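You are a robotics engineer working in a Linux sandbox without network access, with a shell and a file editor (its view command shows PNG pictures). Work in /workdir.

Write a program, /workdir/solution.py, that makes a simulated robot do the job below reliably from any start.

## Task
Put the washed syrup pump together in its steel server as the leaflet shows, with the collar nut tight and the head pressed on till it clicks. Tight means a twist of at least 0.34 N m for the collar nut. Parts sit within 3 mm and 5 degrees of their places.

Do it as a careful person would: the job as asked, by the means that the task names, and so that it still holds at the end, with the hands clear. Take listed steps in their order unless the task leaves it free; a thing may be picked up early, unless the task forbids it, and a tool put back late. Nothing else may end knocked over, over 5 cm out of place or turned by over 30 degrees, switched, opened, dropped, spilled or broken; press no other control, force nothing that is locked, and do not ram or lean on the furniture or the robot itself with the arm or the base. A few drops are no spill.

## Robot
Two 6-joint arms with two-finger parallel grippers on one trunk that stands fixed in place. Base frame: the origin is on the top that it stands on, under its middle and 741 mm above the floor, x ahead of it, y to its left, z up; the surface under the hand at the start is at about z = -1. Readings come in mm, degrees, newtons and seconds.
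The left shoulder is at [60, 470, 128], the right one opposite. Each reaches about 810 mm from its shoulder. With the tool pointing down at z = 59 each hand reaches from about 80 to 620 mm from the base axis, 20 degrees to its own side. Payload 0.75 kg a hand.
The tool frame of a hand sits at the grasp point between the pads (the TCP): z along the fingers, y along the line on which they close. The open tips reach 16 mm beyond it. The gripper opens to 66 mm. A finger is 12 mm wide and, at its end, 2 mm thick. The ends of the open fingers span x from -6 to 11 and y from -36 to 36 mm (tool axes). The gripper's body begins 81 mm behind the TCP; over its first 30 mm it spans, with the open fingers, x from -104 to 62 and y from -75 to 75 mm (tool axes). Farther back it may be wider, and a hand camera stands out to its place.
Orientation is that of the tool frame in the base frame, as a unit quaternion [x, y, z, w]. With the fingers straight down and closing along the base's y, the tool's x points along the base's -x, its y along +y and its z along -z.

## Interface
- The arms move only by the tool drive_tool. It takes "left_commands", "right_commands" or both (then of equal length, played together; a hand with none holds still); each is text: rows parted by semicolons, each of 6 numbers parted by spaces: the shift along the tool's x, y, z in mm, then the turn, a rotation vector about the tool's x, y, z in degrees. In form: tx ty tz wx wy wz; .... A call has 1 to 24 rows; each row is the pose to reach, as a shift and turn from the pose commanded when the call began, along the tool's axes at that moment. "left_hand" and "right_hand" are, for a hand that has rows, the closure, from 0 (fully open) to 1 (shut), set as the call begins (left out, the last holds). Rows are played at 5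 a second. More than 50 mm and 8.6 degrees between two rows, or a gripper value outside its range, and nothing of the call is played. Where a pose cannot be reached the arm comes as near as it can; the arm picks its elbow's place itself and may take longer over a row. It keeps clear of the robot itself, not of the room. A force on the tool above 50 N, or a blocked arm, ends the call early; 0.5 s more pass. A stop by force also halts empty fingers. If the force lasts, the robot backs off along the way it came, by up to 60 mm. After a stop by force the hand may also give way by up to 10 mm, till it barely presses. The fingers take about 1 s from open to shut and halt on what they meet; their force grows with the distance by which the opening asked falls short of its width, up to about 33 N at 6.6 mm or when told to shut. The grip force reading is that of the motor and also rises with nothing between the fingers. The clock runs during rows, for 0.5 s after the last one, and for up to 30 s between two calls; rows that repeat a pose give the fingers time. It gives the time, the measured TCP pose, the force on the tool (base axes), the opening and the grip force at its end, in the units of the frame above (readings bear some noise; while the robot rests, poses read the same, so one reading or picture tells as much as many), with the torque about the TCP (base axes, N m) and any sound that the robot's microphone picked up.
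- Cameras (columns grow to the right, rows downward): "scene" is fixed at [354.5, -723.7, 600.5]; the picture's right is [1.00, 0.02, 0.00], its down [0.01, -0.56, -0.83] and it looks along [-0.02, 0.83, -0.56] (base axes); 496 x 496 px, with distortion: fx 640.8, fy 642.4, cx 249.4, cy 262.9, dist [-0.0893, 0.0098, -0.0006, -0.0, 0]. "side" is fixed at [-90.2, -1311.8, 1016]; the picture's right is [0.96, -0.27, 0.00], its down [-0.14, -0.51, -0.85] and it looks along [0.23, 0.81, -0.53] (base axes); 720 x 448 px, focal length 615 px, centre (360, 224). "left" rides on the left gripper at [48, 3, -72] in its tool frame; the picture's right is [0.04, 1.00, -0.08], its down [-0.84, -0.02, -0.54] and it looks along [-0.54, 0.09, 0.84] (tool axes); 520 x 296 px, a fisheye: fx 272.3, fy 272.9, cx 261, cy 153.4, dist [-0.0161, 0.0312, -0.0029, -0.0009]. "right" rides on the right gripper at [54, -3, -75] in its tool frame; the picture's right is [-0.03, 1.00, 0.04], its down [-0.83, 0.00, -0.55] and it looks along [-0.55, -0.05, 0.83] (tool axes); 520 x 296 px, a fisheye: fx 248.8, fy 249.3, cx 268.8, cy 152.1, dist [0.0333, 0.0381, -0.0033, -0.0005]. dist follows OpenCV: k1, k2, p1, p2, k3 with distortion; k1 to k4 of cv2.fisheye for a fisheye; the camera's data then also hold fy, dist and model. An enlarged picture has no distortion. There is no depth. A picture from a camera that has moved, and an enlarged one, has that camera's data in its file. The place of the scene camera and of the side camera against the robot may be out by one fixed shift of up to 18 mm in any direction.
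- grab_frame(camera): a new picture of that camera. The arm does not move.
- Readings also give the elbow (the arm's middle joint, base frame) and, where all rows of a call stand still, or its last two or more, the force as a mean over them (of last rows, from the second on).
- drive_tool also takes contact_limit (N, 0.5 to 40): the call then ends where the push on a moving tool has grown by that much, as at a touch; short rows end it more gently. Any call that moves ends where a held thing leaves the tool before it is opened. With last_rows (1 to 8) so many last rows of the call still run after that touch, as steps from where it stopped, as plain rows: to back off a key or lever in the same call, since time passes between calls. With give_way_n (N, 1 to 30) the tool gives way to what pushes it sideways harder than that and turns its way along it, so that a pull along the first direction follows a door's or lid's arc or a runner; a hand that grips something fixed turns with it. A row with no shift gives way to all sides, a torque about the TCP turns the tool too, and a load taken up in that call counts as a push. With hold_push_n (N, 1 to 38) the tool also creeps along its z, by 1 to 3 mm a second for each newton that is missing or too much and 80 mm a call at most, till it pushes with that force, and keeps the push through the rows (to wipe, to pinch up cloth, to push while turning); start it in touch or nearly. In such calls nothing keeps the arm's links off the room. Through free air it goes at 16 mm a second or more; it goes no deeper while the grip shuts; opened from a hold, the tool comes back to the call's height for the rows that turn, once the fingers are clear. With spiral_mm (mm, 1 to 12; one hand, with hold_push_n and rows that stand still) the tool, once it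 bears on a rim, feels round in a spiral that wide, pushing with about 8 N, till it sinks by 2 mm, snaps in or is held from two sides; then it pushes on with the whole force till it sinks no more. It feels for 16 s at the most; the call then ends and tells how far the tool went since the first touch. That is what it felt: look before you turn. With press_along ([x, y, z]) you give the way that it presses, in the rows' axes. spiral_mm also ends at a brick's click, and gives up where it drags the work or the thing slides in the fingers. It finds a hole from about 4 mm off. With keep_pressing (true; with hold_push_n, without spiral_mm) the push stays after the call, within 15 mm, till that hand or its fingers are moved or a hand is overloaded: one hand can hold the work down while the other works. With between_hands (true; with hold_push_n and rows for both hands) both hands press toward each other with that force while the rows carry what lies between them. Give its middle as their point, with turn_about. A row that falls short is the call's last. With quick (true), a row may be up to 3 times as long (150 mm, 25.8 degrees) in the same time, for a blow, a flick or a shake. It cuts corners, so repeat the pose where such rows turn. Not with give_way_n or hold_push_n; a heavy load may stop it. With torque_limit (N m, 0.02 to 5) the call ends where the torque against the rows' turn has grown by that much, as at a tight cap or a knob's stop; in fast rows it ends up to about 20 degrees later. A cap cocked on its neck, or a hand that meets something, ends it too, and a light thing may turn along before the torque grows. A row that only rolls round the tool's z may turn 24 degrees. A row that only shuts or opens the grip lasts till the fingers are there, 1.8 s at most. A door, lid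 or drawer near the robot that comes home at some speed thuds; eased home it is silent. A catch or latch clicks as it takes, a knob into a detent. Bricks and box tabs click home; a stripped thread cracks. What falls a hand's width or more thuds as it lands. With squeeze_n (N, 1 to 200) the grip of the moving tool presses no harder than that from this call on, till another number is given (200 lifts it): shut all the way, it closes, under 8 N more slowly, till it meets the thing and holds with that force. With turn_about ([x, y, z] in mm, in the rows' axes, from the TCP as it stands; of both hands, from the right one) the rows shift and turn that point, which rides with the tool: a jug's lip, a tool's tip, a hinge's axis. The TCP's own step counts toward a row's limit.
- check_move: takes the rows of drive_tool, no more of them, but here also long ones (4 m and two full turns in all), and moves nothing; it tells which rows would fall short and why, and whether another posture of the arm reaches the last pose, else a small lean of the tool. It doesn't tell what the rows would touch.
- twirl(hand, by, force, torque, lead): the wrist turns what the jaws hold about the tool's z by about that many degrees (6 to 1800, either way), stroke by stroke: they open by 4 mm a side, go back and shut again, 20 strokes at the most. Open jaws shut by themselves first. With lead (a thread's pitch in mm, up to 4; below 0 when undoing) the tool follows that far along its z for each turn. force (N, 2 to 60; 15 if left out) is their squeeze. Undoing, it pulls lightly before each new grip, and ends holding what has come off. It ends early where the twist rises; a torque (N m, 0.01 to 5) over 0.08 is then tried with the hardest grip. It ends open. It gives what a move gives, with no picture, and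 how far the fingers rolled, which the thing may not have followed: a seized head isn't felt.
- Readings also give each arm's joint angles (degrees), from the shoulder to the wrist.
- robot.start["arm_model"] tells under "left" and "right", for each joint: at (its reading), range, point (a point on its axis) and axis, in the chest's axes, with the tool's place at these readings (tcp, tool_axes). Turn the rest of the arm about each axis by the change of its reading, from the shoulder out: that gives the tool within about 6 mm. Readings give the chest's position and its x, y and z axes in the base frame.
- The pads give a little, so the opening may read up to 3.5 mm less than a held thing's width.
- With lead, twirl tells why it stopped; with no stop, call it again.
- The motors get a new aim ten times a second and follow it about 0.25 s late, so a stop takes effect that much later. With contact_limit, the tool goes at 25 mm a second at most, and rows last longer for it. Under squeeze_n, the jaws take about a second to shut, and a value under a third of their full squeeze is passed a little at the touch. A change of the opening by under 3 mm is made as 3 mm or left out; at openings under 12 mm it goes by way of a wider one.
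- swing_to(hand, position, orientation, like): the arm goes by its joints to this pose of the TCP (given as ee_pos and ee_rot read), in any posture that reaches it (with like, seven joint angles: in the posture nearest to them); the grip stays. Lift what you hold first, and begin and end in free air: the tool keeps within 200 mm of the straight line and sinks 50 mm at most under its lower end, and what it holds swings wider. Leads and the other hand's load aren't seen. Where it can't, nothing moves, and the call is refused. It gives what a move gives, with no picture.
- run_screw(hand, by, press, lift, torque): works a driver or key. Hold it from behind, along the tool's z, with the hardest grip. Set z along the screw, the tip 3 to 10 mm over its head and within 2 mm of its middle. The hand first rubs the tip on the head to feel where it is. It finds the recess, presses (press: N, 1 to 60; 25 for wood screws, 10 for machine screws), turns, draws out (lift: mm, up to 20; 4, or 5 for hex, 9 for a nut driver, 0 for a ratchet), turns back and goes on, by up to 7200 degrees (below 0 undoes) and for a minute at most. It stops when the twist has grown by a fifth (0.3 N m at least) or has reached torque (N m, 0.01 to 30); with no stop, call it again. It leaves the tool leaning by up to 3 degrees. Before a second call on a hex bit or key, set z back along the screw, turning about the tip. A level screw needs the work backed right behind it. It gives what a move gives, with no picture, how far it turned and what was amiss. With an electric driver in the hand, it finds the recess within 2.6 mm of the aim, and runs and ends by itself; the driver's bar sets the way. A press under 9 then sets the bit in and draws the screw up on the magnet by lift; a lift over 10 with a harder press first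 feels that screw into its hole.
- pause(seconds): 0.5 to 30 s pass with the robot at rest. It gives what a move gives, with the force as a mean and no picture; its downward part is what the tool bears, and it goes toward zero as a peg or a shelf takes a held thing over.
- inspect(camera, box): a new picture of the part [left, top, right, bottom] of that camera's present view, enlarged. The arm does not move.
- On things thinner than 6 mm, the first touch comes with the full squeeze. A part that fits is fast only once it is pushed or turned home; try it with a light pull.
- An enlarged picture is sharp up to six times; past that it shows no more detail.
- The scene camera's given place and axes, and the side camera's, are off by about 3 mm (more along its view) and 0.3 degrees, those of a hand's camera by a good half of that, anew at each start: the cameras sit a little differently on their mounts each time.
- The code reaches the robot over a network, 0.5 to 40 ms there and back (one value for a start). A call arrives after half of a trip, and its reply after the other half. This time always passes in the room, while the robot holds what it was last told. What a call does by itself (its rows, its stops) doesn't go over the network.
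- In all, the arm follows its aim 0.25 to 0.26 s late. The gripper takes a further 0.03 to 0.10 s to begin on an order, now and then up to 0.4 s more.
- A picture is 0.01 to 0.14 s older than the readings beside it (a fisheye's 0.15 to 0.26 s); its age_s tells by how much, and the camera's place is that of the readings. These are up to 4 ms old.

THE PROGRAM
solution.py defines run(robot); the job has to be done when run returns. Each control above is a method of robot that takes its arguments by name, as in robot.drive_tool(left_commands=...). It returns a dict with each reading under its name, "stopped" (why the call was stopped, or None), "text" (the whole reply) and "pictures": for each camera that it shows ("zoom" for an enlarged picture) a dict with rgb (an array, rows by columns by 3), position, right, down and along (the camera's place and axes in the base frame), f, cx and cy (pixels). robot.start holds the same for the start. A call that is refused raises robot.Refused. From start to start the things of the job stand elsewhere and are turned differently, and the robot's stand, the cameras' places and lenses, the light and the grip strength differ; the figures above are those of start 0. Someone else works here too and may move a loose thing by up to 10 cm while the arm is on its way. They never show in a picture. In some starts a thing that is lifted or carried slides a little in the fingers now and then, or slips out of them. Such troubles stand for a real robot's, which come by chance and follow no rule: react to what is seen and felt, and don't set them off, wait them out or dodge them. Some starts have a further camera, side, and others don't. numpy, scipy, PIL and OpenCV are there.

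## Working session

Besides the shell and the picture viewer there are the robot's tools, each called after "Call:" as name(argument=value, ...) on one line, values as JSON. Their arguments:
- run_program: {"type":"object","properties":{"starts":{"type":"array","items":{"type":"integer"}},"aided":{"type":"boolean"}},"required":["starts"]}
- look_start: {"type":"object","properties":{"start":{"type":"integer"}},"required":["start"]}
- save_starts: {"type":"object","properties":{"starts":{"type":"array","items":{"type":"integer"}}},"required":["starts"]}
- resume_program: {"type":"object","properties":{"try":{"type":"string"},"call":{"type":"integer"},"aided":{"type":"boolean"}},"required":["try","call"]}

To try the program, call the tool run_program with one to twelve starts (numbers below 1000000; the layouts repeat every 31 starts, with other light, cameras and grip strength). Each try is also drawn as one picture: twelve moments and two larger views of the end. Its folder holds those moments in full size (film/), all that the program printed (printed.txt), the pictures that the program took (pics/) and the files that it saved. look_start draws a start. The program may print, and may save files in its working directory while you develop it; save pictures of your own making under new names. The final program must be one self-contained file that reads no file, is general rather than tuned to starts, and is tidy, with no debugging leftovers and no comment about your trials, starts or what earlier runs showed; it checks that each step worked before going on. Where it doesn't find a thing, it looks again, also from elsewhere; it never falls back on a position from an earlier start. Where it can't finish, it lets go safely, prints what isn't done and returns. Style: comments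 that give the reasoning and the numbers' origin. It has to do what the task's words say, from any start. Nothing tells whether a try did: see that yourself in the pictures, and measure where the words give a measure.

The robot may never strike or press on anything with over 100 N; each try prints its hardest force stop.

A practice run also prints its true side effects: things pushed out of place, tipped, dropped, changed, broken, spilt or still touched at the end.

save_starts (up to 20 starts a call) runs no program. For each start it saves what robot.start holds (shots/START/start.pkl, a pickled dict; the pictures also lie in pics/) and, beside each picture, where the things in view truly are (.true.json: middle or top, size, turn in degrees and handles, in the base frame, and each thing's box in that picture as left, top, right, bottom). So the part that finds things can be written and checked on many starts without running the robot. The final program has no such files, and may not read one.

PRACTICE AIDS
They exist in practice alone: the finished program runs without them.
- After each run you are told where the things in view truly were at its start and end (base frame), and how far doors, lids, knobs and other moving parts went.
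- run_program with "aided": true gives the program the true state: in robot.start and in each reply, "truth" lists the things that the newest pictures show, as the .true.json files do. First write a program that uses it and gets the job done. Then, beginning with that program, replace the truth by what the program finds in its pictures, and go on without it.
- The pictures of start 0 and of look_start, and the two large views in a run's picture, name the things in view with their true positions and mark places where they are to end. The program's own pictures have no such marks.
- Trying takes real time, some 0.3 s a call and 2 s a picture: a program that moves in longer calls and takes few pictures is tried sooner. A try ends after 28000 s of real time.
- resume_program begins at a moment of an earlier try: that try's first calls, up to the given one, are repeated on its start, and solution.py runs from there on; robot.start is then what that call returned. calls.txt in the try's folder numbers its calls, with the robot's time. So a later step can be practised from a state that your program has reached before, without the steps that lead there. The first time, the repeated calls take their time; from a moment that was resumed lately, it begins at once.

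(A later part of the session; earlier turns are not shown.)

Call:
run_program(starts=[38,44,32,50,47,33,35,37], aided=true)

```text
start 38: the program ran to its end; ended at 1124 s after 790 calls; force stops 0; side effects: none; picture: runs/032_start38/film.png
truly, at the start (base frame, mm): syrup server middle [455.0, -27.0, 40.0], turned 98.0 degrees; server lid middle [509.0, 223.0, 6.0], turned 3.0 degrees; pump cylinder middle [242.0, 12.0, 41.0], turned 86.0 degrees; valve ball middle [150.0, -122.0, -3.0], turned -43.0 degrees; pump spring middle [361.0, 166.0, 13.0], turned 149.0 degrees; pump plunger middle [319.0, -352.0, 42.0], turned 157.0 degrees; portion ring middle [469.0, -343.0, -2.0], turned 4.0 degrees; valve ball middle [430.0, -160.0, -3.0], turned -134.0 degrees; collar nut middle [307.0, -79.0, 2.0], turned -79.0 degrees; pump head middle [342.0, -182.0, 6.0], turned 161.0 degrees; letter tile middle [309.0, 217.0, -2.0], turned -87.0 degrees; ball rest middle [221.0, -77.0, -5.0], turned -112.0 degrees; letter tile middle [170.0, 265.0, -2.0], turned -130.0 degrees; letter tile middle [377.0, 336.0, -2.0], turned 4.0 degrees; letter tile middle [265.0, 339.0, -2.0], turned -108.0 degrees; letter tile middle [484.0, 327.0, -2.0], turned -76.0 degrees
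truly, at the end (base frame, mm): syrup server middle [456.0, -26.0, 40.0], turned 96.0 degrees; server lid middle [456.0, -25.0, 96.0], turned 6.0 degrees; pump cylinder middle [456.0, -25.0, 70.0], turned 67.0 degrees; valve ball middle [456.0, -25.0, 31.0], turned -39.0 degrees; pump spring middle [457.0, -25.0, 53.0], turned 127.0 degrees; pump plunger middle [457.0, -25.0, 126.0], turned 179.0 degrees; portion ring middle [456.0, -25.0, 131.0], turned 129.0 degrees; valve ball middle [430.0, -160.0, -3.0], turned -134.0 degrees; collar nut middle [456.0, -25.0, 113.0], turned 16.0 degrees; pump head middle [342.0, -182.0, 6.0], turned 161.0 degrees; letter board middle [344.0, 641.0, 0.0], turned -97.0 degrees; leaflet middle [519.0, -603.0, 133.0], turned -91.0 degrees; scrap tray middle [263.0, -469.0, 2.0], turned -116.0 degrees; letter tile middle [272.0, 411.0, -2.0], turned -120.0 degrees; letter tile middle [352.0, 406.0, -2.0], turned -71.0 degrees; letter tile middle [265.0, 339.0, -2.0], turned -108.0 degrees
#692 None TROUBLE the ring is not where it was
Not done: ring, outlet ball, head (the ring cannot be found).

start 44: the program ran to its end; ended at 1325 s after 991 calls; force stops 1, the hardest at 57 N; side effects: none; picture: runs/032_start44/film.png
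truly, at the start (base frame, mm): syrup server middle [441.0, -12.0, 41.0], turned 146.0 degrees; server lid middle [385.0, 259.0, 7.0], turned -75.0 degrees; pump cylinder middle [446.0, 159.0, 42.0], turned -161.0 degrees; valve ball middle [323.0, -10.0, -1.0], turned -49.0 degrees; pump spring middle [502.0, 256.0, 14.0], turned 173.0 degrees; pump plunger middle [306.0, -42.0, 43.0], turned -41.0 degrees; portion ring middle [447.0, -202.0, -1.0], turned -106.0 degrees; valve ball middle [190.0, 39.0, -1.0], turned -28.0 degrees; collar nut middle [389.0, -188.0, 4.0], turned 149.0 degrees; pump head middle [304.0, -191.0, 7.0], turned -7.0 degrees; ball rest middle [269.0, 30.0, -3.0], turned -86.0 degrees; scrap tray middle [223.0, -352.0, 4.0], turned -64.0 degrees; letter tile middle [222.0, 365.0, 0.0], turned -105.0 degrees; letter tile middle [318.0, 394.0, 0.0], turned -76.0 degrees; leaflet middle [687.0, 132.0, 130.0], turned -82.0 degrees; letter tile middle [378.0, 451.0, 0.0], turned 8.0 degrees
truly, at the end (base frame, mm): syrup server middle [441.0, -11.0, 41.0], turned 145.0 degrees; server lid middle [441.0, -11.0, 96.0], turned -125.0 degrees; pump cylinder middle [441.0, -11.0, 70.0], turned -176.0 degrees; valve ball middle [442.0, -10.0, 167.0], turned 37.0 degrees; pump spring middle [440.0, -11.0, 54.0], turned 150.0 degrees; pump plunger middle [442.0, -10.0, 126.0], turned -51.0 degrees; portion ring middle [441.0, -11.0, 130.0], turned -20.0 degrees; collar nut middle [441.0, -11.0, 112.0], turned 111.0 degrees; pump head middle [181.0, -47.0, 7.0], turned -14.0 degrees; letter tile middle [250.0, 539.0, 0.0], turned -118.0 degrees; letter tile middle [307.0, 486.0, 0.0], turned -106.0 degrees; letter tile middle [367.0, 556.0, 0.0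], turned -56.0 degrees; letter tile middle [189.0, 498.0, 0.0], turned 24.0 degrees; letter tile middle [378.0, 451.0, 0.0], turned 8.0 degrees; letter tile middle [318.0, 394.0, 0.0], turned -76.0 degrees; letter tile middle [222.0, 365.0, 0.0], turned -105.0 degrees
#511 nut TROUBLE the server is not where it was
#821 None TROUBLE the head is not where it was
#852 head TROUBLE the server is not where it was
#876 head TROUBLE the server is not where it was
#892 head TROUBLE the server is not where it was
#904 head TROUBLE the server is not where it was
#917 head TROUBLE the server is not where it was
#930 head TROUBLE the server is not where it was
Not done: head (stopped in row 2 (right hand): the force on the tool passed its limit at 57 N (the readings are from after the stop); the commanded pose is now the measured one).

start 32: the program ran to its end; ended at 695 s after 517 calls; force stops 0; side effects: none; picture: runs/032_start32/film.png
truly, at the start (base frame, mm): syrup server middle [380.0, 28.0, 40.0], turned -94.0 degrees; server lid middle [262.0, 212.0, 7.0], turned 71.0 degrees; pump cylinder middle [151.0, 67.0, 41.0], turned 124.0 degrees; valve ball middle [467.0, 64.0, -2.0], turned 101.0 degrees; pump spring middle [485.0, 14.0, 13.0], turned -146.0 degrees; pump plunger middle [356.0, -70.0, 42.0], turned -155.0 degrees; portion ring middle [394.0, -159.0, -1.0], turned -157.0 degrees; valve ball middle [532.0, -164.0, -2.0], turned -71.0 degrees; collar nut middle [434.0, 180.0, 3.0], turned 147.0 degrees; pump head middle [265.0, -170.0, 6.0], turned 53.0 degrees; ball rest middle [261.0, -4.0, -4.0], turned -88.0 degrees; letter tile middle [247.0, 334.0, -1.0], turned -39.0 degrees; letter tile middle [333.0, 357.0, -1.0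], turned -85.0 degrees; scrap tray middle [239.0, -375.0, 4.0], turned -122.0 degrees; letter tile middle [231.0, 399.0, -1.0], turned 18.0 degrees; letter tile middle [373.0, 432.0, -1.0], turned 39.0 degrees
truly, at the end (base frame, mm): syrup server middle [254.0, 124.0, 40.0], turned -95.0 degrees; server lid middle [254.0, 125.0, 95.0], turned 85.0 degrees; pump cylinder middle [253.0, 125.0, 70.0], turned 164.0 degrees; valve ball middle [467.0, 64.0, -2.0], turned 101.0 degrees; pump spring middle [433.0, 32.0, 13.0], turned -60.0 degrees; pump plunger middle [356.0, -70.0, 42.0], turned -155.0 degrees; portion ring middle [394.0, -159.0, -1.0], turned -157.0 degrees; valve ball middle [253.0, 125.0, 32.0], turned 49.0 degrees; collar nut middle [434.0, 180.0, 3.0], turned 147.0 degrees; pump head middle [265.0, -170.0, 6.0], turned 53.0 degrees; letter tile middle [250.0, 502.0, -1.0], turned -104.0 degrees; letter tile middle [330.0, 505.0, -1.0], turned -84.0 degrees; letter tile middle [407.0, 532.0, -1.0], turned -59.0 degrees; letter tile middle [305.0, 442.0, -1.0], turned -87.0 degrees; letter tile middle [373.0, 432.0, -1.0], turned 39.0 degrees; letter tile middle [231.0, 399.0, -1.0], turned 18.0 degrees
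#321 None TROUBLE the fingers missed the spring
#327 None TROUBLE stopped in row 6 (right hand): the arm was blocked (hand on something outside); the comman
#337 None TROUBLE the spring is not where it was
Not done: spring, plunger, nut, ring, outlet ball, head (the spring cannot be found).

start 50: the program ran to its end; ended at 1448 s after 1081 calls; force stops 0; side effects: none; picture: runs/032_start50/film.png
truly, at the start (base frame, mm): syrup server middle [418.0, -45.0, 40.0], turned -74.0 degrees; server lid middle [172.0, 16.0, 7.0], turned -167.0 degrees; pump cylinder middle [550.0, -193.0, 41.0], turned -9.0 degrees; valve ball middle [411.0, -255.0, -1.0], turned 90.0 degrees; pump spring middle [548.0, 155.0, 13.0], turned -12.0 degrees; pump plunger middle [344.0, -243.0, 42.0], turned 56.0 degrees; portion ring middle [557.0, -130.0, -1.0], turned 48.0 degrees; valve ball middle [578.0, -26.0, -1.0], turned -94.0 degrees; collar nut middle [313.0, -169.0, 3.0], turned -180.0 degrees; pump head middle [389.0, -345.0, 7.0], turned -104.0 degrees; ball rest middle [295.0, -51.0, -4.0], turned -101.0 degrees; letter tile middle [382.0, 293.0, -1.0], turned -124.0 degrees; letter tile middle [197.0, 308.0, -1.0], turned -121.0 degrees; letter tile middle [314.0, 359.0, -1.0], turned -76.0 degrees; letter tile middle [473.0, 325.0, -1.0], turned -33.0 degrees; letter tile middle [252.0, 361.0, -1.0], turned 5.0 degrees
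truly, at the end (base frame, mm): syrup server middle [395.0, -16.0, 40.0], turned -99.0 degrees; server lid middle [395.0, -16.0, 94.0], turned 171.0 degrees; pump cylinder middle [395.0, -16.0, 69.0], turned -17.0 degrees; valve ball middle [395.0, -16.0, 32.0], turned -62.0 degrees; pump spring middle [394.0, -16.0, 53.0], turned -62.0 degrees; pump plunger middle [394.0, -16.0, 123.0], turned 39.0 degrees; portion ring middle [395.0, -16.0, 128.0], turned 33.0 degrees; valve ball middle [394.0, -16.0, 164.0], turned -93.0 degrees; collar nut middle [395.0, -16.0, 110.0], turned 97.0 degrees; pump head middle [391.0, -39.0, 173.0], turned -9.0 degrees; letter tile middle [239.0, 453.0, -1.0], turned -139.0 degrees; scrap tray middle [245.0, -458.0, 3.0], turned -71.0 degrees; letter board middle [357.0, 660.0, 1.0], turned -87.0 degrees; letter tile middle [364.0, 448.0, -1.0], turned -74.0 degrees; letter tile middle [455.0, 466.0, -1.0], turned -66.0 degrees; letter tile middle [252.0, 361.0, -1.0], turned 5.0 degrees
DONE calls 1074 cpu 108 z 88.0 off [-0.24  0.4 ] tilt 0.3 yaw 0.5

start 47: the program ran to its end; ended at 926 s after 676 calls; force stops 0; side effects: none; picture: runs/032_start47/film.png
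truly, at the start (base frame, mm): syrup server middle [393.0, 36.0, 45.0], turned 13.0 degrees; server lid middle [320.0, 348.0, 12.0], turned 25.0 degrees; pump cylinder middle [210.0, 317.0, 46.0], turned 134.0 degrees; valve ball middle [348.0, 195.0, 3.0], turned 153.0 degrees; pump spring middle [308.0, 191.0, 18.0], turned 129.0 degrees; pump plunger middle [480.0, 174.0, 47.0], turned 109.0 degrees; portion ring middle [148.0, 94.0, 4.0], turned -136.0 degrees; collar nut middle [304.0, -53.0, 8.0], turned 29.0 degrees; pump head middle [468.0, -123.0, 12.0], turned 80.0 degrees; leaflet middle [575.0, -388.0, 120.0], turned -124.0 degrees; scrap tray middle [271.0, -264.0, 7.0], turned -92.0 degrees; letter tile middle [221.0, 430.0, 4.0], turned -52.0 degrees; ball rest middle [241.0, 109.0, 1.0], turned -87.0 degrees; letter tile middle [289.0, 491.0, 4.0], turned -101.0 degrees; letter tile middle [377.0, 494.0, 4.0], turned 50.0 degrees; letter tile middle [184.0, 520.0, 4.0], turned 51.0 degrees
truly, at the end (base frame, mm): syrup server middle [393.0, 34.0, 45.0], turned 2.0 degrees; server lid middle [393.0, 34.0, 100.0], turned 2.0 degrees; pump cylinder middle [394.0, 34.0, 74.0], turned 113.0 degrees; valve ball middle [393.0, 33.0, 171.0], turned 161.0 degrees; pump spring middle [393.0, 32.0, 58.0], turned 110.0 degrees; pump plunger middle [393.0, 33.0, 129.0], turned 76.0 degrees; portion ring middle [394.0, 33.0, 134.0], turned -111.0 degrees; collar nut middle [393.0, 34.0, 116.0], turned 126.0 degrees; pump head middle [417.0, 35.0, 180.0], turned 93.0 degrees; letter tile middle [281.0, 564.0, 4.0], turned -70.0 degrees; letter tile middle [324.0, 626.0, 4.0], turned -91.0 degrees; letter tile middle [289.0, 491.0, 4.0], turned -101.0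 degrees; letter tile middle [219.0, 625.0, 4.0], turned -89.0 degrees; letter tile middle [184.0, 520.0, 4.0], turned 51.0 degrees; letter tile middle [377.0, 494.0, 4.0], turned 50.0 degrees; letter tile middle [221.0, 430.0, 4.0], turned -52.0 degrees
DONE calls 669 cpu 95 z 89.5 off [ 1.32 -1.16] tilt 0.4 yaw -0.0

start 33: the program ran to its end; ended at 1136 s after 867 calls; force stops 0; side effects: none; picture: runs/032_start33/film.png
truly, at the start (base frame, mm): syrup server middle [459.0, -240.0, 42.0], turned 91.0 degrees; server lid middle [345.0, -117.0, 10.0], turned 26.0 degrees; pump cylinder middle [221.0, -71.0, 43.0], turned -74.0 degrees; valve ball middle [210.0, -313.0, 1.0], turned 83.0 degrees; pump spring middle [425.0, 123.0, 16.0], turned -12.0 degrees; pump plunger middle [196.0, -175.0, 44.0], turned 166.0 degrees; portion ring middle [358.0, -388.0, 2.0], turned 130.0 degrees; valve ball middle [161.0, -253.0, 1.0], turned -53.0 degrees; collar nut middle [470.0, -59.0, 6.0], turned -171.0 degrees; pump head middle [259.0, -288.0, 9.0], turned -30.0 degrees; letter board middle [366.0, 566.0, 4.0], turned -32.0 degrees; letter tile middle [388.0, 369.0, 3.0], turned -121.0 degrees; letter tile middle [319.0, 325.0, 3.0], turned -53.0 degrees; letter tile middle [479.0, 304.0, 3.0], turned -124.0 degrees; scrap tray middle [235.0, -549.0, 7.0], turned -103.0 degrees; letter tile middle [364.0, 241.0, 3.0], turned -25.0 degrees
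truly, at the end (base frame, mm): syrup server middle [459.0, -240.0, 42.0], turned 90.0 degrees; server lid middle [459.0, -240.0, 95.0], turned 0.0 degrees; pump cylinder middle [460.0, -240.0, 70.0], turned -116.0 degrees; valve ball middle [459.0, -240.0, 163.0], turned 105.0 degrees; pump spring middle [460.0, -240.0, 54.0], turned -50.0 degrees; pump plunger middle [459.0, -240.0, 123.0], turned 127.0 degrees; portion ring middle [460.0, -240.0, 128.0], turned 142.0 degrees; valve ball middle [460.0, -240.0, 34.0], turned -136.0 degrees; collar nut middle [459.0, -240.0, 111.0], turned -54.0 degrees; pump head middle [437.0, -240.0, 174.0], turned -89.0 degrees; scrap tray middle [235.0, -549.0, 7.0], turned -103.0 degrees; letter board middle [366.0, 566.0, 4.0], turned -32.0 degrees; leaflet middle [565.0, -633.0, 131.0], turned -73.0 degrees; letter tile middle [388.0, 369.0, 3.0], turned -121.0 degrees; letter tile middle [319.0, 325.0, 3.0], turned -53.0 degrees; letter tile middle [179.0, 304.0, 3.0], turned -117.0 degrees
Not done: head (the head does not sit right).

start 35: the program ran to its end; ended at 1176 s after 921 calls; force stops 0; side effects: none; picture: runs/032_start35/film.png
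truly, at the start (base frame, mm): syrup server middle [467.0, 324.0, 46.0], turned -102.0 degrees; server lid middle [310.0, 309.0, 13.0], turned -94.0 degrees; pump cylinder middle [370.0, 46.0, 47.0], turned -44.0 degrees; valve ball middle [437.0, 95.0, 5.0], turned 127.0 degrees; pump spring middle [391.0, 212.0, 20.0], turned 90.0 degrees; pump plunger middle [249.0, -18.0, 48.0], turned 64.0 degrees; portion ring middle [202.0, 167.0, 6.0], turned -61.0 degrees; valve ball middle [440.0, -13.0, 5.0], turned -160.0 degrees; collar nut middle [441.0, -79.0, 10.0], turned 29.0 degrees; pump head middle [294.0, 169.0, 13.0], turned 49.0 degrees; ball rest middle [277.0, 70.0, 3.0], turned -122.0 degrees; scrap tray middle [195.0, -275.0, 10.0], turned -108.0 degrees; letter tile middle [337.0, 422.0, 5.0], turned -55.0 degrees; letter tile middle [208.0, 447.0, 5.0], turned -146.0 degrees; letter tile middle [343.0, 503.0, 5.0], turned -104.0 degrees; letter tile middle [254.0, 520.0, 5.0], turned -1.0 degrees
truly, at the end (base frame, mm): syrup server middle [467.0, 324.0, 46.0], turned -102.0 degrees; server lid middle [467.0, 324.0, 101.0], turned -102.0 degrees; pump cylinder middle [467.0, 324.0, 75.0], turned -8.0 degrees; valve ball middle [467.0, 324.0, 38.0], turned 154.0 degrees; pump spring middle [465.0, 323.0, 59.0], turned 58.0 degrees; pump plunger middle [467.0, 324.0, 129.0], turned 112.0 degrees; portion ring middle [467.0, 324.0, 134.0], turned -44.0 degrees; valve ball middle [467.0, 324.0, 170.0], turned -128.0 degrees; collar nut middle [467.0, 324.0, 117.0], turned 52.0 degrees; pump head middle [490.0, 319.0, 179.0], turned 78.0 degrees; letter tile middle [250.0, 612.0, 5.0], turned -70.0 degrees; letter tile middle [254.0, 520.0, 5.0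], turned -1.0 degrees; letter tile middle [343.0, 503.0, 5.0], turned -104.0 degrees; letter tile middle [208.0, 447.0, 5.0], turned -146.0 degrees; letter tile middle [415.0, 609.0, 5.0], turned -48.0 degrees; letter tile middle [337.0, 422.0, 5.0], turned -55.0 degrees
#316 None TROUBLE the nut is not where it was
Not done: head (the head does not sit right).

start 37: the program ran to its end; ended at 867 s after 691 calls; force stops 0; side effects: none; picture: runs/032_start37/film.png
truly, at the start (base frame, mm): syrup server middle [416.0, -204.0, 43.0], turned -78.0 degrees; server lid middle [285.0, 200.0, 9.0], turned -1.0 degrees; pump cylinder middle [439.0, -37.0, 44.0], turned -106.0 degrees; valve ball middle [284.0, -303.0, 1.0], turned -89.0 degrees; pump spring middle [456.0, 229.0, 16.0], turned 146.0 degrees; pump plunger middle [226.0, 48.0, 45.0], turned 72.0 degrees; portion ring middle [224.0, -265.0, 1.0], turned -176.0 degrees; valve ball middle [501.0, -94.0, 1.0], turned 75.0 degrees; collar nut middle [391.0, -353.0, 5.0], turned -83.0 degrees; pump head middle [324.0, 63.0, 9.0], turned -164.0 degrees; ball rest middle [267.0, -64.0, -2.0], turned -86.0 degrees; leaflet middle [554.0, -539.0, 128.0], turned -90.0 degrees; scrap tray middle [298.0, -401.0, 5.0], turned -62.0 degrees; letter tile middle [344.0, 315.0, 2.0], turned -40.0 degrees; letter tile middle [268.0, 333.0, 2.0], turned -134.0 degrees; leaflet middle [678.0, -65.0, 128.0], turned -90.0 degrees
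truly, at the end (base frame, mm): syrup server middle [416.0, -204.0, 43.0], turned -78.0 degrees; server lid middle [417.0, -203.0, 98.0], turned -78.0 degrees; pump cylinder middle [417.0, -203.0, 72.0], turned -116.0 degrees; valve ball middle [284.0, -303.0, 1.0], turned -89.0 degrees; pump spring middle [417.0, -203.0, 56.0], turned 146.0 degrees; pump plunger middle [415.0, -204.0, 163.0], turned 40.0 degrees; portion ring middle [224.0, -265.0, 1.0], turned -176.0 degrees; valve ball middle [417.0, -203.0, 34.0], turned 0.0 degrees; collar nut middle [391.0, -353.0, 5.0], turned -83.0 degrees; pump head middle [324.0, 63.0, 9.0], turned -164.0 degrees; letter tile middle [324.0, 466.0, 2.0], turned -77.0 degrees; letter tile middle [210.0, 465.0, 2.0], turned -129.0 degrees; letter tile middle [253.0, 419.0, 2.0], turned -35.0 degrees; letter board middle [352.0, 703.0, 2.0], turned -89.0 degrees; scrap tray middle [298.0, -401.0, 5.0], turned -62.0 degrees; letter tile middle [419.0, 458.0, 2.0], turned -54.0 degrees
Not done: plunger, nut, ring, outlet ball, head (the plunger does not sit right).
```

```bash
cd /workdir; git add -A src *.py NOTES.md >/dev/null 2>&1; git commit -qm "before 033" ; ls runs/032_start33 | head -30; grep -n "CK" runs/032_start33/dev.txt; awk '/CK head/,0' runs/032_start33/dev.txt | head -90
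```

```text
calls.txt
ck_cylinder.pkl
ck_head.pkl
ck_inletball.pkl
ck_lid.pkl
ck_nut.pkl
ck_outletball.pkl
ck_plunger.pkl
ck_ring.pkl
ck_spring.pkl
dev.txt
film
film.png
log.pkl
pics
printed.txt
relief.png
solution.py
v0006.jpg
v0007.jpg
v0008.jpg
v0009.jpg
v0010.jpg
v0011.jpg
v0012.jpg
v0013.jpg
v0014.jpg
v0015.jpg
v0020.jpg
v0039.jpg
13:CK lid call 51
36:CK cylinder call 92
62:CK inletball call 165
85:CK spring call 205
109:CK plunger call 256
133:CK nut call 316
186:CK ring call 514
214:CK outletball call 592
236:CK head call 628
CK head call 628
#628 direct head ['right', 73.0, 10] 
  #633 r hea:95/147/1.3
  #635 r hea:91/160/1.0
  #637 r hea:94/161/1.1
  #647 r hea:93/140/0.3
#647 take head right open 40.9 lean/twist [  9.8 165.6] mid [ 4.98 -0.01 10.75] 
#647 fetch head  
  #651 r hea:93/140/0.2 rin:88/88/0.6 nut:88/85/0.7 plu:84/80/1.0
  #652 r hea:93/134/1.3 rin:93/89/0.8 plu:68/80/0.8 lid:46/37/2.6
  #653 r hea:91/140/0.7 rin:91/89/0.8 nut:87/85/0.5 plu:82/80/0.8 lid:54/41/1.4
#653 check_mouth head off [11.37 22.07 20.72] tilt 0.2 
  #656 r hea:91/140/0.4 nut:89/80/0.8 rin:80/45/0.6 lid:54/41/1.2 plu:0/0/0.0!
#656 check_mouth head off [ 1.38 -0.21  5.06] tilt 0.4 
  #658 r hea:91/140/0.1 nut:88/78/1.5 rin:78/45/0.3 lid:49/41/1.9 plu:0/0/0.0!
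#658 check_mouth head off [-0.15  0.41  2.6 ] tilt 0.4 
#660 press firm False miss [ 1.4   0.63 -0.34  0.31 -0.31  0.19] F [0.9, 0.4, 6.7] 
  #661 r hea:91/140/0.1 nut:86/79/0.7 rin:78/49/2.2
#661 enter head  
#666 press firm False miss [ 1.74  1.64  0.51  0.43 -0.85  0.15] F [-2.3, -1.3, 14.3] 
#666 press firm False miss [ 1.74  1.64  0.51  0.43 -0.85  0.15] F [-2.3, -1.3, 14.3] 
#667 heard snap stopped 
  #668 r hea:92/139/0.1 nut:84/76/1.4 rin:51/49/2.9
  #669 r hea:87/134/0.6 nut:87/70/0.9 rin:84/49/1.5
  #674 r hea:94/140/1.7 nut:76/58/1.6
#676 press firm False miss [-1.45 -0.22 17.97  0.22 -0.07  0.19] F [5.8, 3.2, 2.4] 
#680 press_on_top  
#680 seat head  
  #681 r hea:83/138/1.1 nut:96/46/1.3 rin:79/43/0.5 ser:100/28/2.5
  #682 r hea:92/145/2.2 nut:83/71/2.1 rin:90/41/4.0
#682 check_seat head z 89.3 off [2.39 1.18] tilt 1.2 yaw 4.1 seated False TRUE [([438.0, -241.0, 173.0], -86.0, 0, [159.0, 187.0])] 
#682 direct head ['right', 30.0, 10] 
  #687 r hea:97/152/1.7 nut:88/76/1.4 rin:72/46/0.6
  #689 r hea:93/158/0.9 nut:86/70/1.2 rin:77/48/0.6
  #691 r hea:87/159/1.1 nut:90/70/0.5 rin:79/52/0.8
  #700 r hea:90/146/0.4 nut:91/69/0.7 rin:71/58/0.6 lid:84/44/4.1
#700 take head right open 41.2 lean/twist [  8.  154.8] mid [2.95 0.01 9.37] 
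#700 fetch head  
#700 press firm False miss [ 1.95  2.21 -0.37 -0.08 -0.94  3.96] F [-2.8, -1.4, -0.6] 
  #702 r hea:91/146/0.0 nut:89/70/1.9 rin:71/58/0.3 lid:81/43/1.1
  #703 r hea:88/141/1.1 nut:79/70/0.3 rin:84/58/0.8
#707 seat head  
  #708 r hea:85/141/1.2 nut:86/51/1.0 rin:83/36/2.4 ser:97/39/2.6
  #709 r hea:94/148/1.8 nut:85/72/1.7
#709 check_seat head z 88.8 off [ 1.01 -0.09] tilt 0.4 yaw -0.1 seated False TRUE [([436.0, -241.0, 173.0], -89.0, 1, [159.0, 188.0])] 
#709 direct head ['right', 29.0, 10] 
  #714 r hea:95/154/1.2 nut:83/71/1.0 rin:77/48/1.7
  #716 r hea:90/159/0.8 nut:83/70/0.8 rin:75/53/0.6
  #718 r hea:86/161/1.1 nut:90/71/0.3 rin:71/59/0.4
  #723 r hea:94/142/0.3 nut:85/68/0.5 rin:78/64/0.8 lid:72/43/3.0
#723 take head right open 41.1 lean/twist [ 10.7 150.8] mid [2.86 0.   9.93] 
#723 fetch head  
#723 press firm False miss [ 2.25  1.05 -0.3  -0.28  0.3   0.28] F [1.7, 0.4, 3.7] 
  #725 r hea:94/141/0.1 nut:81/69/1.2 rin:77/64/0.5 lid:72/43/2.0
  #726 r hea:91/137/1.3 rin:91/64/0.7 nut:80/61/0.3
#730 seat head  
  #731 r hea:84/140/1.2 rin:84/49/0.7 ser:94/34/0.2
  #732 r hea:96/148/2.8 nut:88/68/0.8 rin:83/48/2.5
#732 check_seat head z 89.1 off [0.6  0.42] tilt 0.2 yaw -0.2 seated False TRUE [([436.0, -241.0, 173.0], -90.0, 1, [159.0, 188.0])] 
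#732 direct head ['right', 29.0, 10] 
  #737 r hea:96/156/1.4 nut:89/71/0.8 rin:75/48/1.1
  #739 r hea:90/160/1.3 nut:86/72/0.9 rin:81/53/0.2
  #741 r hea:87/161/1.0 nut:86/72/0.7 rin:76/59/0.3
  #750 r hea:92/142/0.7 nut:85/68/0.5 rin:68/66/2.6 lid:81/43/2.4 ser:98/47/2.6
#750 take head right open 40.9 lean/twist [  9.3 150.3] mid [ 2.23 -0.06  8.76] 
#750 fetch head  
#750 press firm False miss [ 2.19  0.71  0.19  0.14  0.52 -0.16] F [-3.3, -3.6, -1.3] 
  #752 r hea:93/141/0.1 nut:87/69/0.5 rin:70/66/1.4 ser:98/47/0.8 lid:81/43/1.1
  #753 r hea:89/138/1.2 nut:83/69/0.3 rin:88/66/1.0
#757 seat head  
  #758 r hea:86/142/0.9 rin:86/49/1.3 nut:87/39/0.7 ser:91/34/1.4
  #759 r hea:95/148/3.2 nut:81/69/0.9 rin:80/49/2.3
#759 check_seat head z 89.7 off [ 0.13 -0.01] tilt 0.2 yaw 0.6 seated False TRUE [([436.0, -241.0, 173.0], -89.0, 1, [159.0, 188.0])] 
#759 direct head ['right', 29.0, 10] 
  #764 r hea:96/154/0.7 nut:85/71/0.9 rin:79/48/0.7
  #766 r hea:89/160/1.6 nut:86/71/0.9 rin:83/53/0.3
  #768 r hea:88/160/1.1 nut:89/70/0.2 rin:75/59/0.5
  #777 r hea:94/143/0.2 nut:88/67/0.9 rin:73/63/0.7 ser:100/39/2.6 lid:71/42/3.1
#777 take head right open 41.0 lean/twist [  9.9 151.2] mid [ 2.7  -0.03  9.98] 
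#777 fetch head  
#777 press firm False miss [ 1.8   1.28 -0.1  -0.63  0.4   0.2 ] F [-1.2, -1.8, -0.3] 
  #779 r hea:93/144/0.1 nut:85/67/0.7 rin:78/63/0.7 ser:100/49/2.2 lid:69/42/2.1
  #780 r hea:89/139/1.3 nut:81/67/0.1 rin:90/63/0.9
#784 seat head  
  #785 r hea:86/145/0.9 rin:86/50/0.4 nut:87/45/0.5 ser:97/35/0.7
  #786 r hea:92/156/2.8 nut:84/69/0.7 rin:74/50/1.2
#786 check_seat head z 89.7 off [-0.19  0.06] tilt 0.8 yaw 0.5 seated False TRUE [([436.0, -241.0, 174.0], -89.0, 1, [159.0, 189.0])] 
#786 direct head ['right', 29.0, 10] 
  #791 r hea:94/159/1.4 nut:86/71/0.8 rin:84/50/0.3
  #793 r hea:89/160/0.7 nut:87/70/0.4 rin:81/52/0.3bash: git: command not found
```

```bash
cd /workdir && awk '/CK head/,0' runs/032_start35/dev.txt | grep -v "^  #" | head -60; for r in 030_start31 030_start36 031_start34 032_start50 032_start47 032_start33 032_start35; do echo $r; grep "check_seat" runs/$r/dev.txt | cut -c1-190 | head -9; done
```

```text
CK head call 567
#567 direct head ['left', -53.0, 10] 
#582 take head left open 41.4 lean/twist [ 9.6 11.9] mid [2.77 0.13 9.39] 
#582 fetch head  
#588 check_mouth head off [10.94 21.37 22.29] tilt 0.4 
#591 check_mouth head off [-0.58 -0.43  6.23] tilt 0.2 
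#600 check_mouth head off [-0.1  -0.49  4.27] tilt 1.0 
#609 check_mouth head off [ 0.12 -0.04  2.62] tilt 1.4 
#618 check_mouth head off [-0.12 -0.19  3.55] tilt 1.5 
#629 press firm False miss [ 0.14 -0.85 -0.08 -0.37 -0.59 -0.01] F [0.6, 0.1, 7.9] 
#630 enter head  
#640 heard snap stopped 
#640 press firm False miss [ 0.76  0.91  2.45 -0.23 -0.72 -0.02] F [-2.5, 2.2, 26.2] 
#641 press firm True miss [ 0.76  0.91  2.45 -0.23 -0.72 -0.02] F [-2.4, 1.7, 28.5] 
#648 seat head  
#650 check_seat head z 88.0 off [-0.21 -0.69] tilt 1.4 yaw -0.4 seated False TRUE [([489.0, 319.0, 180.0], 78.0, 1, [165.0, 195.0])] 
#650 direct head ['left', -20.0, 10] 
#666 take head left open 41.8 lean/twist [8.3 7.1] mid [3.67 0.15 8.96] 
#666 fetch head  
#677 press firm True miss [-0.66  1.54  2.41 -0.04 -1.1  -0.23] F [-0.3, -0.3, 16.3] 
#684 seat head  
#686 check_seat head z 87.5 off [-0.4  -0.77] tilt 0.4 yaw 0.1 seated False TRUE [([490.0, 319.0, 179.0], 78.0, 0, [165.0, 193.0])] 
#686 direct head ['left', -20.0, 10] 
#700 take head left open 41.8 lean/twist [10.2  7.6] mid [3.62 0.14 9.53] 
#700 fetch head  
#712 press firm True miss [-0.26  1.85  2.31 -0.3  -0.28 -0.15] F [-2.8, 2.4, 15.9] 
#719 seat head  
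#721 check_seat head z 87.6 off [-0.47 -0.96] tilt 0.5 yaw -0.0 seated False TRUE [([490.0, 319.0, 179.0], 78.0, 0, [165.0, 194.0])] 
#721 direct head ['left', -20.0, 10] 
#739 take head left open 41.8 lean/twist [8.7 7.4] mid [3.97 0.15 9.86] 
#739 fetch head  
#754 press firm True miss [-0.58  2.3   2.62 -0.25 -0.1  -0.05] F [-0.7, 0.8, 16.8] 
#761 seat head  
#763 check_seat head z 87.8 off [-0.33 -1.18] tilt 0.4 yaw -0.3 seated False TRUE [([490.0, 318.0, 179.0], 77.0, 0, [165.0, 194.0])] 
#763 direct head ['left', -20.0, 10] 
#781 take head left open 41.8 lean/twist [8.5 7.4] mid [3.65 0.13 9.03] 
#781 fetch head  
#795 press firm True miss [-1.17  1.79  2.42 -0.17 -0.49 -0.36] F [-2.2, 1.9, 17.5] 
#802 seat head  
#804 check_seat head z 87.8 off [-0.32 -0.99] tilt 0.5 yaw 0.5 seated False TRUE [([490.0, 319.0, 179.0], 78.0, 0, [165.0, 194.0])] 
#804 direct head ['left', -20.0, 10] 
#821 take head left open 41.8 lean/twist [9.1 7.6] mid [3.67 0.13 9.75] 
#821 fetch head  
#836 press firm True miss [-0.37  1.77  2.6  -0.13 -0.25  0.31] F [-2.7, 3.8, 17.0] 
#843 seat head  
#845 check_seat head z 87.9 off [-0.56 -1.25] tilt 0.7 yaw -0.6 seated False TRUE [([490.0, 318.0, 179.0], 77.0, 0, [165.0, 194.0])] 
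#845 direct head ['left', -20.0, 10] 
#859 take head left open 41.8 lean/twist [9.6 6.8] mid [2.92 0.12 9.28] 
#859 fetch head  
#868 press firm True miss [ 0.25  1.01  2.39 -0.22 -0.68 -0.51] F [-0.8, 0.9, 16.6] 
#875 seat head  
#877 check_seat head z 88.0 off [-0.5  -1.15] tilt 0.5 yaw 0.2 seated False TRUE [([490.0, 319.0, 179.0], 78.0, 0, [165.0, 194.0])] 
#877 direct head ['left', -20.0, 10] 
#894 take head left open 41.8 lean/twist [9.1 6.9] mid [4.01 0.14 8.57] 
#894 fetch head  
#907 press firm True miss [-0.45  1.55  2.49 -0.11 -0.2  -0.11] F [-0.7, 1.3, 16.1] 
#914 seat head  
#916 check_seat head z 88.1 off [-0.6  -1.22] tilt 0.6 yaw -0.2 seated False TRUE [([490.0, 319.0, 179.0], 78.0, 0, [165.0, 194.0])] 
030_start31
#172 check_seat lid z 91.3 off [-0.06 -0.66] tilt 0.5 yaw -0.2 seated True TRUE [([210.0, -220.0, 104.0], 81.0, 0, [89.0, 119.0])] 
#236 check_seat cylinder z -62.7 off [ 0.6  -1.19] tilt 0.6 yaw 16.7 seated True TRUE [([210.0, -220.0, 78.0], 105.0, 0, [28.0, 128.0])] 
#271 check_seat inlet ball z 6.1 off [-0.23 -0.22] tilt 0.7 yaw -3.5 seated True TRUE [([278.0, 126.0, 6.0], 143.0, 0, [-1.0, 12.0]), ([210.0, -220.0, 40.0], -96.0, 94, [32.0, 47.0])] 
#358 check_seat spring z 12.0 off [ 0.86 -1.44] tilt 1.5 yaw -27.3 seated True TRUE [([212.0, -219.0, 61.0], 49.0, 0, [40.0, 83.0])] 
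#440 check_seat plunger z 54.2 off [ 1.06 -0.32] tilt 0.2 yaw 2.1 seated True TRUE [([210.0, -220.0, 134.0], -6.0, 0, [83.0, 185.0])] 
#586 check_seat nut z 18.4 off [ 1.01 -0.33] tilt 0.2 yaw 28.9 seated True TRUE [([210.0, -218.0, 121.0], 111.0, 0, [109.0, 132.0])] 
#640 check_seat ring z 22.6 off [ 1.04 -0.13] tilt 0.2 yaw 19.7 seated True TRUE [([210.0, -218.0, 139.0], -22.0, 0, [132.0, 145.0])] 
#678 check_seat outlet ball z 87.3 off [ 1.57 -0.41] tilt 0.4 yaw -1.3 seated True TRUE [([210.0, -218.0, 176.0], 131.0, 8, [169.0, 184.0])] 
#727 check_seat head z 87.9 off [ 2.   -0.64] tilt 0.8 yaw 0.3 seated True TRUE [([206.0, -242.0, 185.0], -9.0, 1, [170.0, 201.0])] 
030_start36
#95 check_seat lid z 90.3 off [0.86 0.47] tilt 0.5 yaw -0.1 seated True TRUE [([244.0, -391.0, 95.0], -91.0, 0, [80.0, 110.0])] 
#157 check_seat cylinder z -62.4 off [1.53 1.68] tilt 0.5 yaw -31.4 seated True TRUE [([243.0, -391.0, 69.0], 125.0, 0, [20.0, 118.0])] 
#195 check_seat inlet ball z 6.5 off [0.36 1.11] tilt 0.6 yaw -21.0 seated True TRUE [([497.0, -202.0, -2.0], 160.0, 0, [-8.0, 4.0]), ([243.0, -391.0, 32.0], -1.0, 72, [21.0, 42.0])] 
#240 check_seat spring z 12.3 off [0.97 0.3 ] tilt 0.7 yaw -34.8 seated True TRUE [([244.0, -392.0, 53.0], -49.0, 0, [32.0, 74.0])] 
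#305 check_seat plunger z 53.4 off [0.6  1.05] tilt 0.2 yaw 9.2 seated True TRUE [([244.0, -391.0, 124.0], -102.0, 0, [74.0, 174.0])] 
#450 check_seat nut z 18.9 off [0.66 0.61] tilt 0.8 yaw -17.6 seated True TRUE [([246.0, -390.0, 111.0], -116.0, 0, [100.0, 122.0])] 
#498 check_seat ring z 22.5 off [0.86 0.49] tilt 0.7 yaw 41.3 seated True TRUE [([246.0, -390.0, 129.0], 129.0, 0, [122.0, 135.0])] 
#533 check_seat outlet ball z 87.3 off [0.91 1.06] tilt 0.5 yaw -6.4 seated True TRUE [([246.0, -390.0, 166.0], 151.0, 19, [157.0, 174.0])] 
#577 check_seat head z 88.3 off [1.72 0.62] tilt 0.4 yaw 0.0 seated True TRUE [([223.0, -389.0, 176.0], -92.0, 0, [161.0, 191.0])] 
031_start34
#152 check_seat lid z 89.9 off [ 0.83 -0.56] tilt 0.2 yaw 0.4 seated True TRUE [([408.0, -52.0, 101.0], -80.0, 0, [86.0, 116.0])] 
#219 check_seat cylinder z -62.3 off [1.34 0.08] tilt 0.2 yaw 1.6 seated True TRUE [([407.0, -51.0, 74.0], -145.0, 0, [24.0, 125.0])] 
#258 check_seat inlet ball z 6.0 off [0.42 0.65] tilt 0.3 yaw -20.9 seated True TRUE [([539.0, -107.0, 1.0], 84.0, 0, [-6.0, 7.0]), ([407.0, -51.0, 35.0], 29.0, 89, [26.0, 44.0])] 
#310 check_seat spring z 12.5 off [ 1.36 -0.79] tilt 0.3 yaw 14.0 seated True TRUE [([408.0, -52.0, 57.0], -24.0, 0, [36.0, 79.0])] 
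#393 check_seat plunger z 53.9 off [ 1.62 -0.08] tilt 0.5 yaw -21.3 seated True TRUE [([408.0, -52.0, 131.0], 112.0, 0, [79.0, 183.0])] 
#548 check_seat nut z 19.3 off [0.45 0.59] tilt 0.2 yaw -36.0 seated True TRUE [([407.0, -51.0, 118.0], 91.0, 0, [106.0, 129.0])] 
#604 check_seat ring z 22.5 off [1.08 0.79] tilt 0.2 yaw 4.0 seated True TRUE [([408.0, -50.0, 136.0], -73.0, 0, [129.0, 143.0])] 
#645 check_seat outlet ball z 87.6 off [1.74 1.08] tilt 0.8 yaw 33.1 seated True TRUE [([408.0, -50.0, 174.0], 31.0, 33, [164.0, 184.0]), ([408.0, -50.0, 35.0], 22.0, 115, [24.0, 46.0])] 
#744 check_seat head z 88.2 off [1.15 0.01] tilt 0.3 yaw -0.7 seated True TRUE [([383.0, -56.0, 184.0], -80.0, 0, [168.0, 199.0])] 
032_start50
#93 check_seat lid z 90.6 off [0.69 0.45] tilt 0.1 yaw 0.0 seated True TRUE [([419.0, -44.0, 94.0], -163.0, 0, [80.0, 109.0])] 
#172 check_seat cylinder z -61.9 off [1.45 0.79] tilt 0.2 yaw 2.9 seated True TRUE [([419.0, -44.0, 69.0], 10.0, 0, [21.0, 117.0])] 
#211 check_seat inlet ball z 6.1 off [0.76 0.15] tilt 0.1 yaw 1.3 seated True TRUE [([420.0, -44.0, 32.0], 33.0, 115, [23.0, 40.0]), ([578.0, -26.0, -1.0], -94.0, 0, [-7.0, 5.0])] 
#272 check_seat spring z 12.1 off [-0.13 -0.71] tilt 0.7 yaw -34.0 seated True TRUE [([419.0, -46.0, 53.0], -33.0, 0, [32.0, 74.0])] 
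#366 check_seat plunger z 53.7 off [ 1.16 -0.47] tilt 0.4 yaw -6.5 seated True TRUE [([419.0, -45.0, 123.0], 66.0, 0, [74.0, 173.0])] 
#752 check_seat nut z 19.9 off [0.28 0.55] tilt 0.4 yaw -16.9 seated False TRUE [([423.0, -33.0, 110.0], -64.0, 0, [99.0, 121.0])] 
#898 check_seat nut z 19.2 off [-0.07  0.93] tilt 0.2 yaw -17.2 seated True TRUE [([419.0, -30.0, 110.0], 97.0, 0, [99.0, 121.0])] 
#954 check_seat ring z 22.5 off [0.02 0.17] tilt 0.2 yaw -6.2 seated True TRUE [([419.0, -30.0, 128.0], 35.0, 0, [121.0, 134.0])] 
#1010 check_seat outlet ball z 87.2 off [-0.34  0.5 ] tilt 0.9 yaw 21.4 seated True TRUE [([394.0, -16.0, 32.0], -62.0, 109, [22.0, 41.0]), ([395.0, -16.0, 164.0], -92.0, 23, [155.0, 173.0])
032_start47
#107 check_seat lid z 90.8 off [0.27 0.02] tilt 0.4 yaw -0.2 seated True TRUE [([393.0, 36.0, 100.0], 12.0, 0, [85.0, 115.0])] 
#169 check_seat cylinder z -62.3 off [ 0.96 -0.44] tilt 0.1 yaw -19.1 seated True TRUE [([393.0, 35.0, 74.0], 122.0, 0, [25.0, 123.0])] 
#208 check_seat inlet ball z 5.7 off [ 0.62 -0.85] tilt 0.2 yaw 11.9 seated True TRUE [([348.0, 195.0, 3.0], 153.0, 0, [-3.0, 10.0]), ([393.0, 35.0, 37.0], 177.0, 2, [30.0, 43.0])] 
#249 check_seat spring z 11.7 off [-0.97 -1.91] tilt 1.5 yaw -42.2 seated True TRUE [([392.0, 33.0, 58.0], 119.0, 0, [37.0, 79.0])] 
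#319 check_seat plunger z 54.0 off [-0.77 -0.52] tilt 0.0 yaw -31.5 seated True TRUE [([392.0, 35.0, 129.0], 86.0, 0, [79.0, 179.0])] 
#476 check_seat nut z 18.8 off [ 0.13 -0.08] tilt 0.3 yaw 14.3 seated True TRUE [([393.0, 34.0, 116.0], 126.0, 0, [105.0, 127.0])] 
#532 check_seat ring z 22.5 off [ 1.25 -0.86] tilt 0.2 yaw 21.8 seated True TRUE [([394.0, 33.0, 134.0], -111.0, 0, [127.0, 141.0])] 
#569 check_seat outlet ball z 87.4 off [ 1.35 -1.86] tilt 1.2 yaw -10.7 seated True TRUE [([394.0, 32.0, 171.0], 162.0, 28, [162.0, 180.0])] 
#669 check_seat head z 89.5 off [ 1.32 -1.16] tilt 0.4 yaw -0.0 seated True TRUE [([417.0, 35.0, 180.0], 93.0, 1, [165.0, 195.0])] 
032_start33
#92 check_seat lid z 91.0 off [0.49 0.09] tilt 0.3 yaw 0.2 seated True TRUE [([459.0, -240.0, 95.0], 1.0, 0, [81.0, 109.0])] 
#165 check_seat cylinder z -62.0 off [1.53 0.9 ] tilt 0.5 yaw -38.3 seated True TRUE [([460.0, -240.0, 70.0], -111.0, 0, [23.0, 118.0])] 
#205 check_seat inlet ball z 6.5 off [0.88 0.43] tilt 0.5 yaw -35.5 seated True TRUE [([210.0, -313.0, 1.0], 83.0, 0, [-5.0, 8.0]), ([459.0, -240.0, 34.0], -144.0, 79, [26.0, 41.0])] 
#256 check_seat spring z 12.3 off [0.85 0.55] tilt 0.4 yaw -23.9 seated True TRUE [([460.0, -240.0, 54.0], -50.0, 0, [34.0, 75.0])] 
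#316 check_seat plunger z 54.2 off [2.26 1.42] tilt 1.3 yaw -34.5 seated True TRUE [([459.0, -241.0, 124.0], 131.0, 2, [75.0, 172.0])] 
#514 check_seat nut z 15.2 off [0.62 0.64] tilt 0.3 yaw -15.8 seated True TRUE [([459.0, -240.0, 111.0], -55.0, 0, [100.0, 121.0])] 
#592 check_seat ring z 22.6 off [0.87 0.37] tilt 0.2 yaw 15.2 seated True TRUE [([460.0, -240.0, 128.0], 143.0, 0, [121.0, 134.0])] 
#628 check_seat outlet ball z 88.0 off [0.1  0.42] tilt 0.6 yaw 25.6 seated True TRUE [([459.0, -240.0, 164.0], 109.0, 19, [155.0, 172.0]), ([460.0, -240.0, 34.0], -136.0, 111, [24.0, 43.0])
#682 check_seat head z 89.3 off [2.39 1.18] tilt 1.2 yaw 4.1 seated False TRUE [([438.0, -241.0, 173.0], -86.0, 0, [159.0, 187.0])] 
032_start35
#98 check_seat lid z 89.8 off [-0.24  0.42] tilt 0.1 yaw 0.7 seated True TRUE [([466.0, 324.0, 101.0], -102.0, 0, [86.0, 115.0])] 
#166 check_seat cylinder z -63.2 off [-3.51 -0.74] tilt 2.0 yaw -43.0 seated True TRUE [([467.0, 324.0, 75.0], -9.0, 0, [27.0, 124.0])] 
#206 check_seat inlet ball z 6.4 off [-0.19  0.62] tilt 1.0 yaw 33.5 seated True TRUE [([467.0, 324.0, 38.0], 151.0, 7, [31.0, 45.0]), ([440.0, -13.0, 5.0], -160.0, 0, [-1.0, 11.0])] 
#250 check_seat spring z 12.3 off [-2.87  0.26] tilt 0.5 yaw -23.0 seated True TRUE [([465.0, 322.0, 59.0], 58.0, 0, [38.0, 80.0])] 
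#309 check_seat plunger z 55.2 off [-0.57 -0.95] tilt 0.6 yaw -24.2 seated True TRUE [([467.0, 323.0, 129.0], 114.0, 1, [80.0, 179.0])] 
#478 check_seat nut z 18.4 off [ 0.1  -0.36] tilt 0.3 yaw -39.1 seated True TRUE [([467.0, 324.0, 117.0], 52.0, 0, [106.0, 127.0])] 
#527 check_seat ring z 22.3 off [-0.1  -0.39] tilt 0.2 yaw 28.4 seated True TRUE [([467.0, 324.0, 134.0], -44.0, 0, [127.0, 141.0])] 
#567 check_seat outlet ball z 88.3 off [ 0.16 -1.88] tilt 1.7 yaw 43.7 seated True TRUE [([467.0, 325.0, 38.0], 153.0, 19, [30.0, 46.0]), ([468.0, 324.0, 170.0], -128.0, 12, [163.0, 178.0])]
#650 check_seat head z 88.0 off [-0.21 -0.69] tilt 1.4 yaw -0.4 seated False TRUE [([489.0, 319.0, 180.0], 78.0, 1, [165.0, 195.0])] 
```

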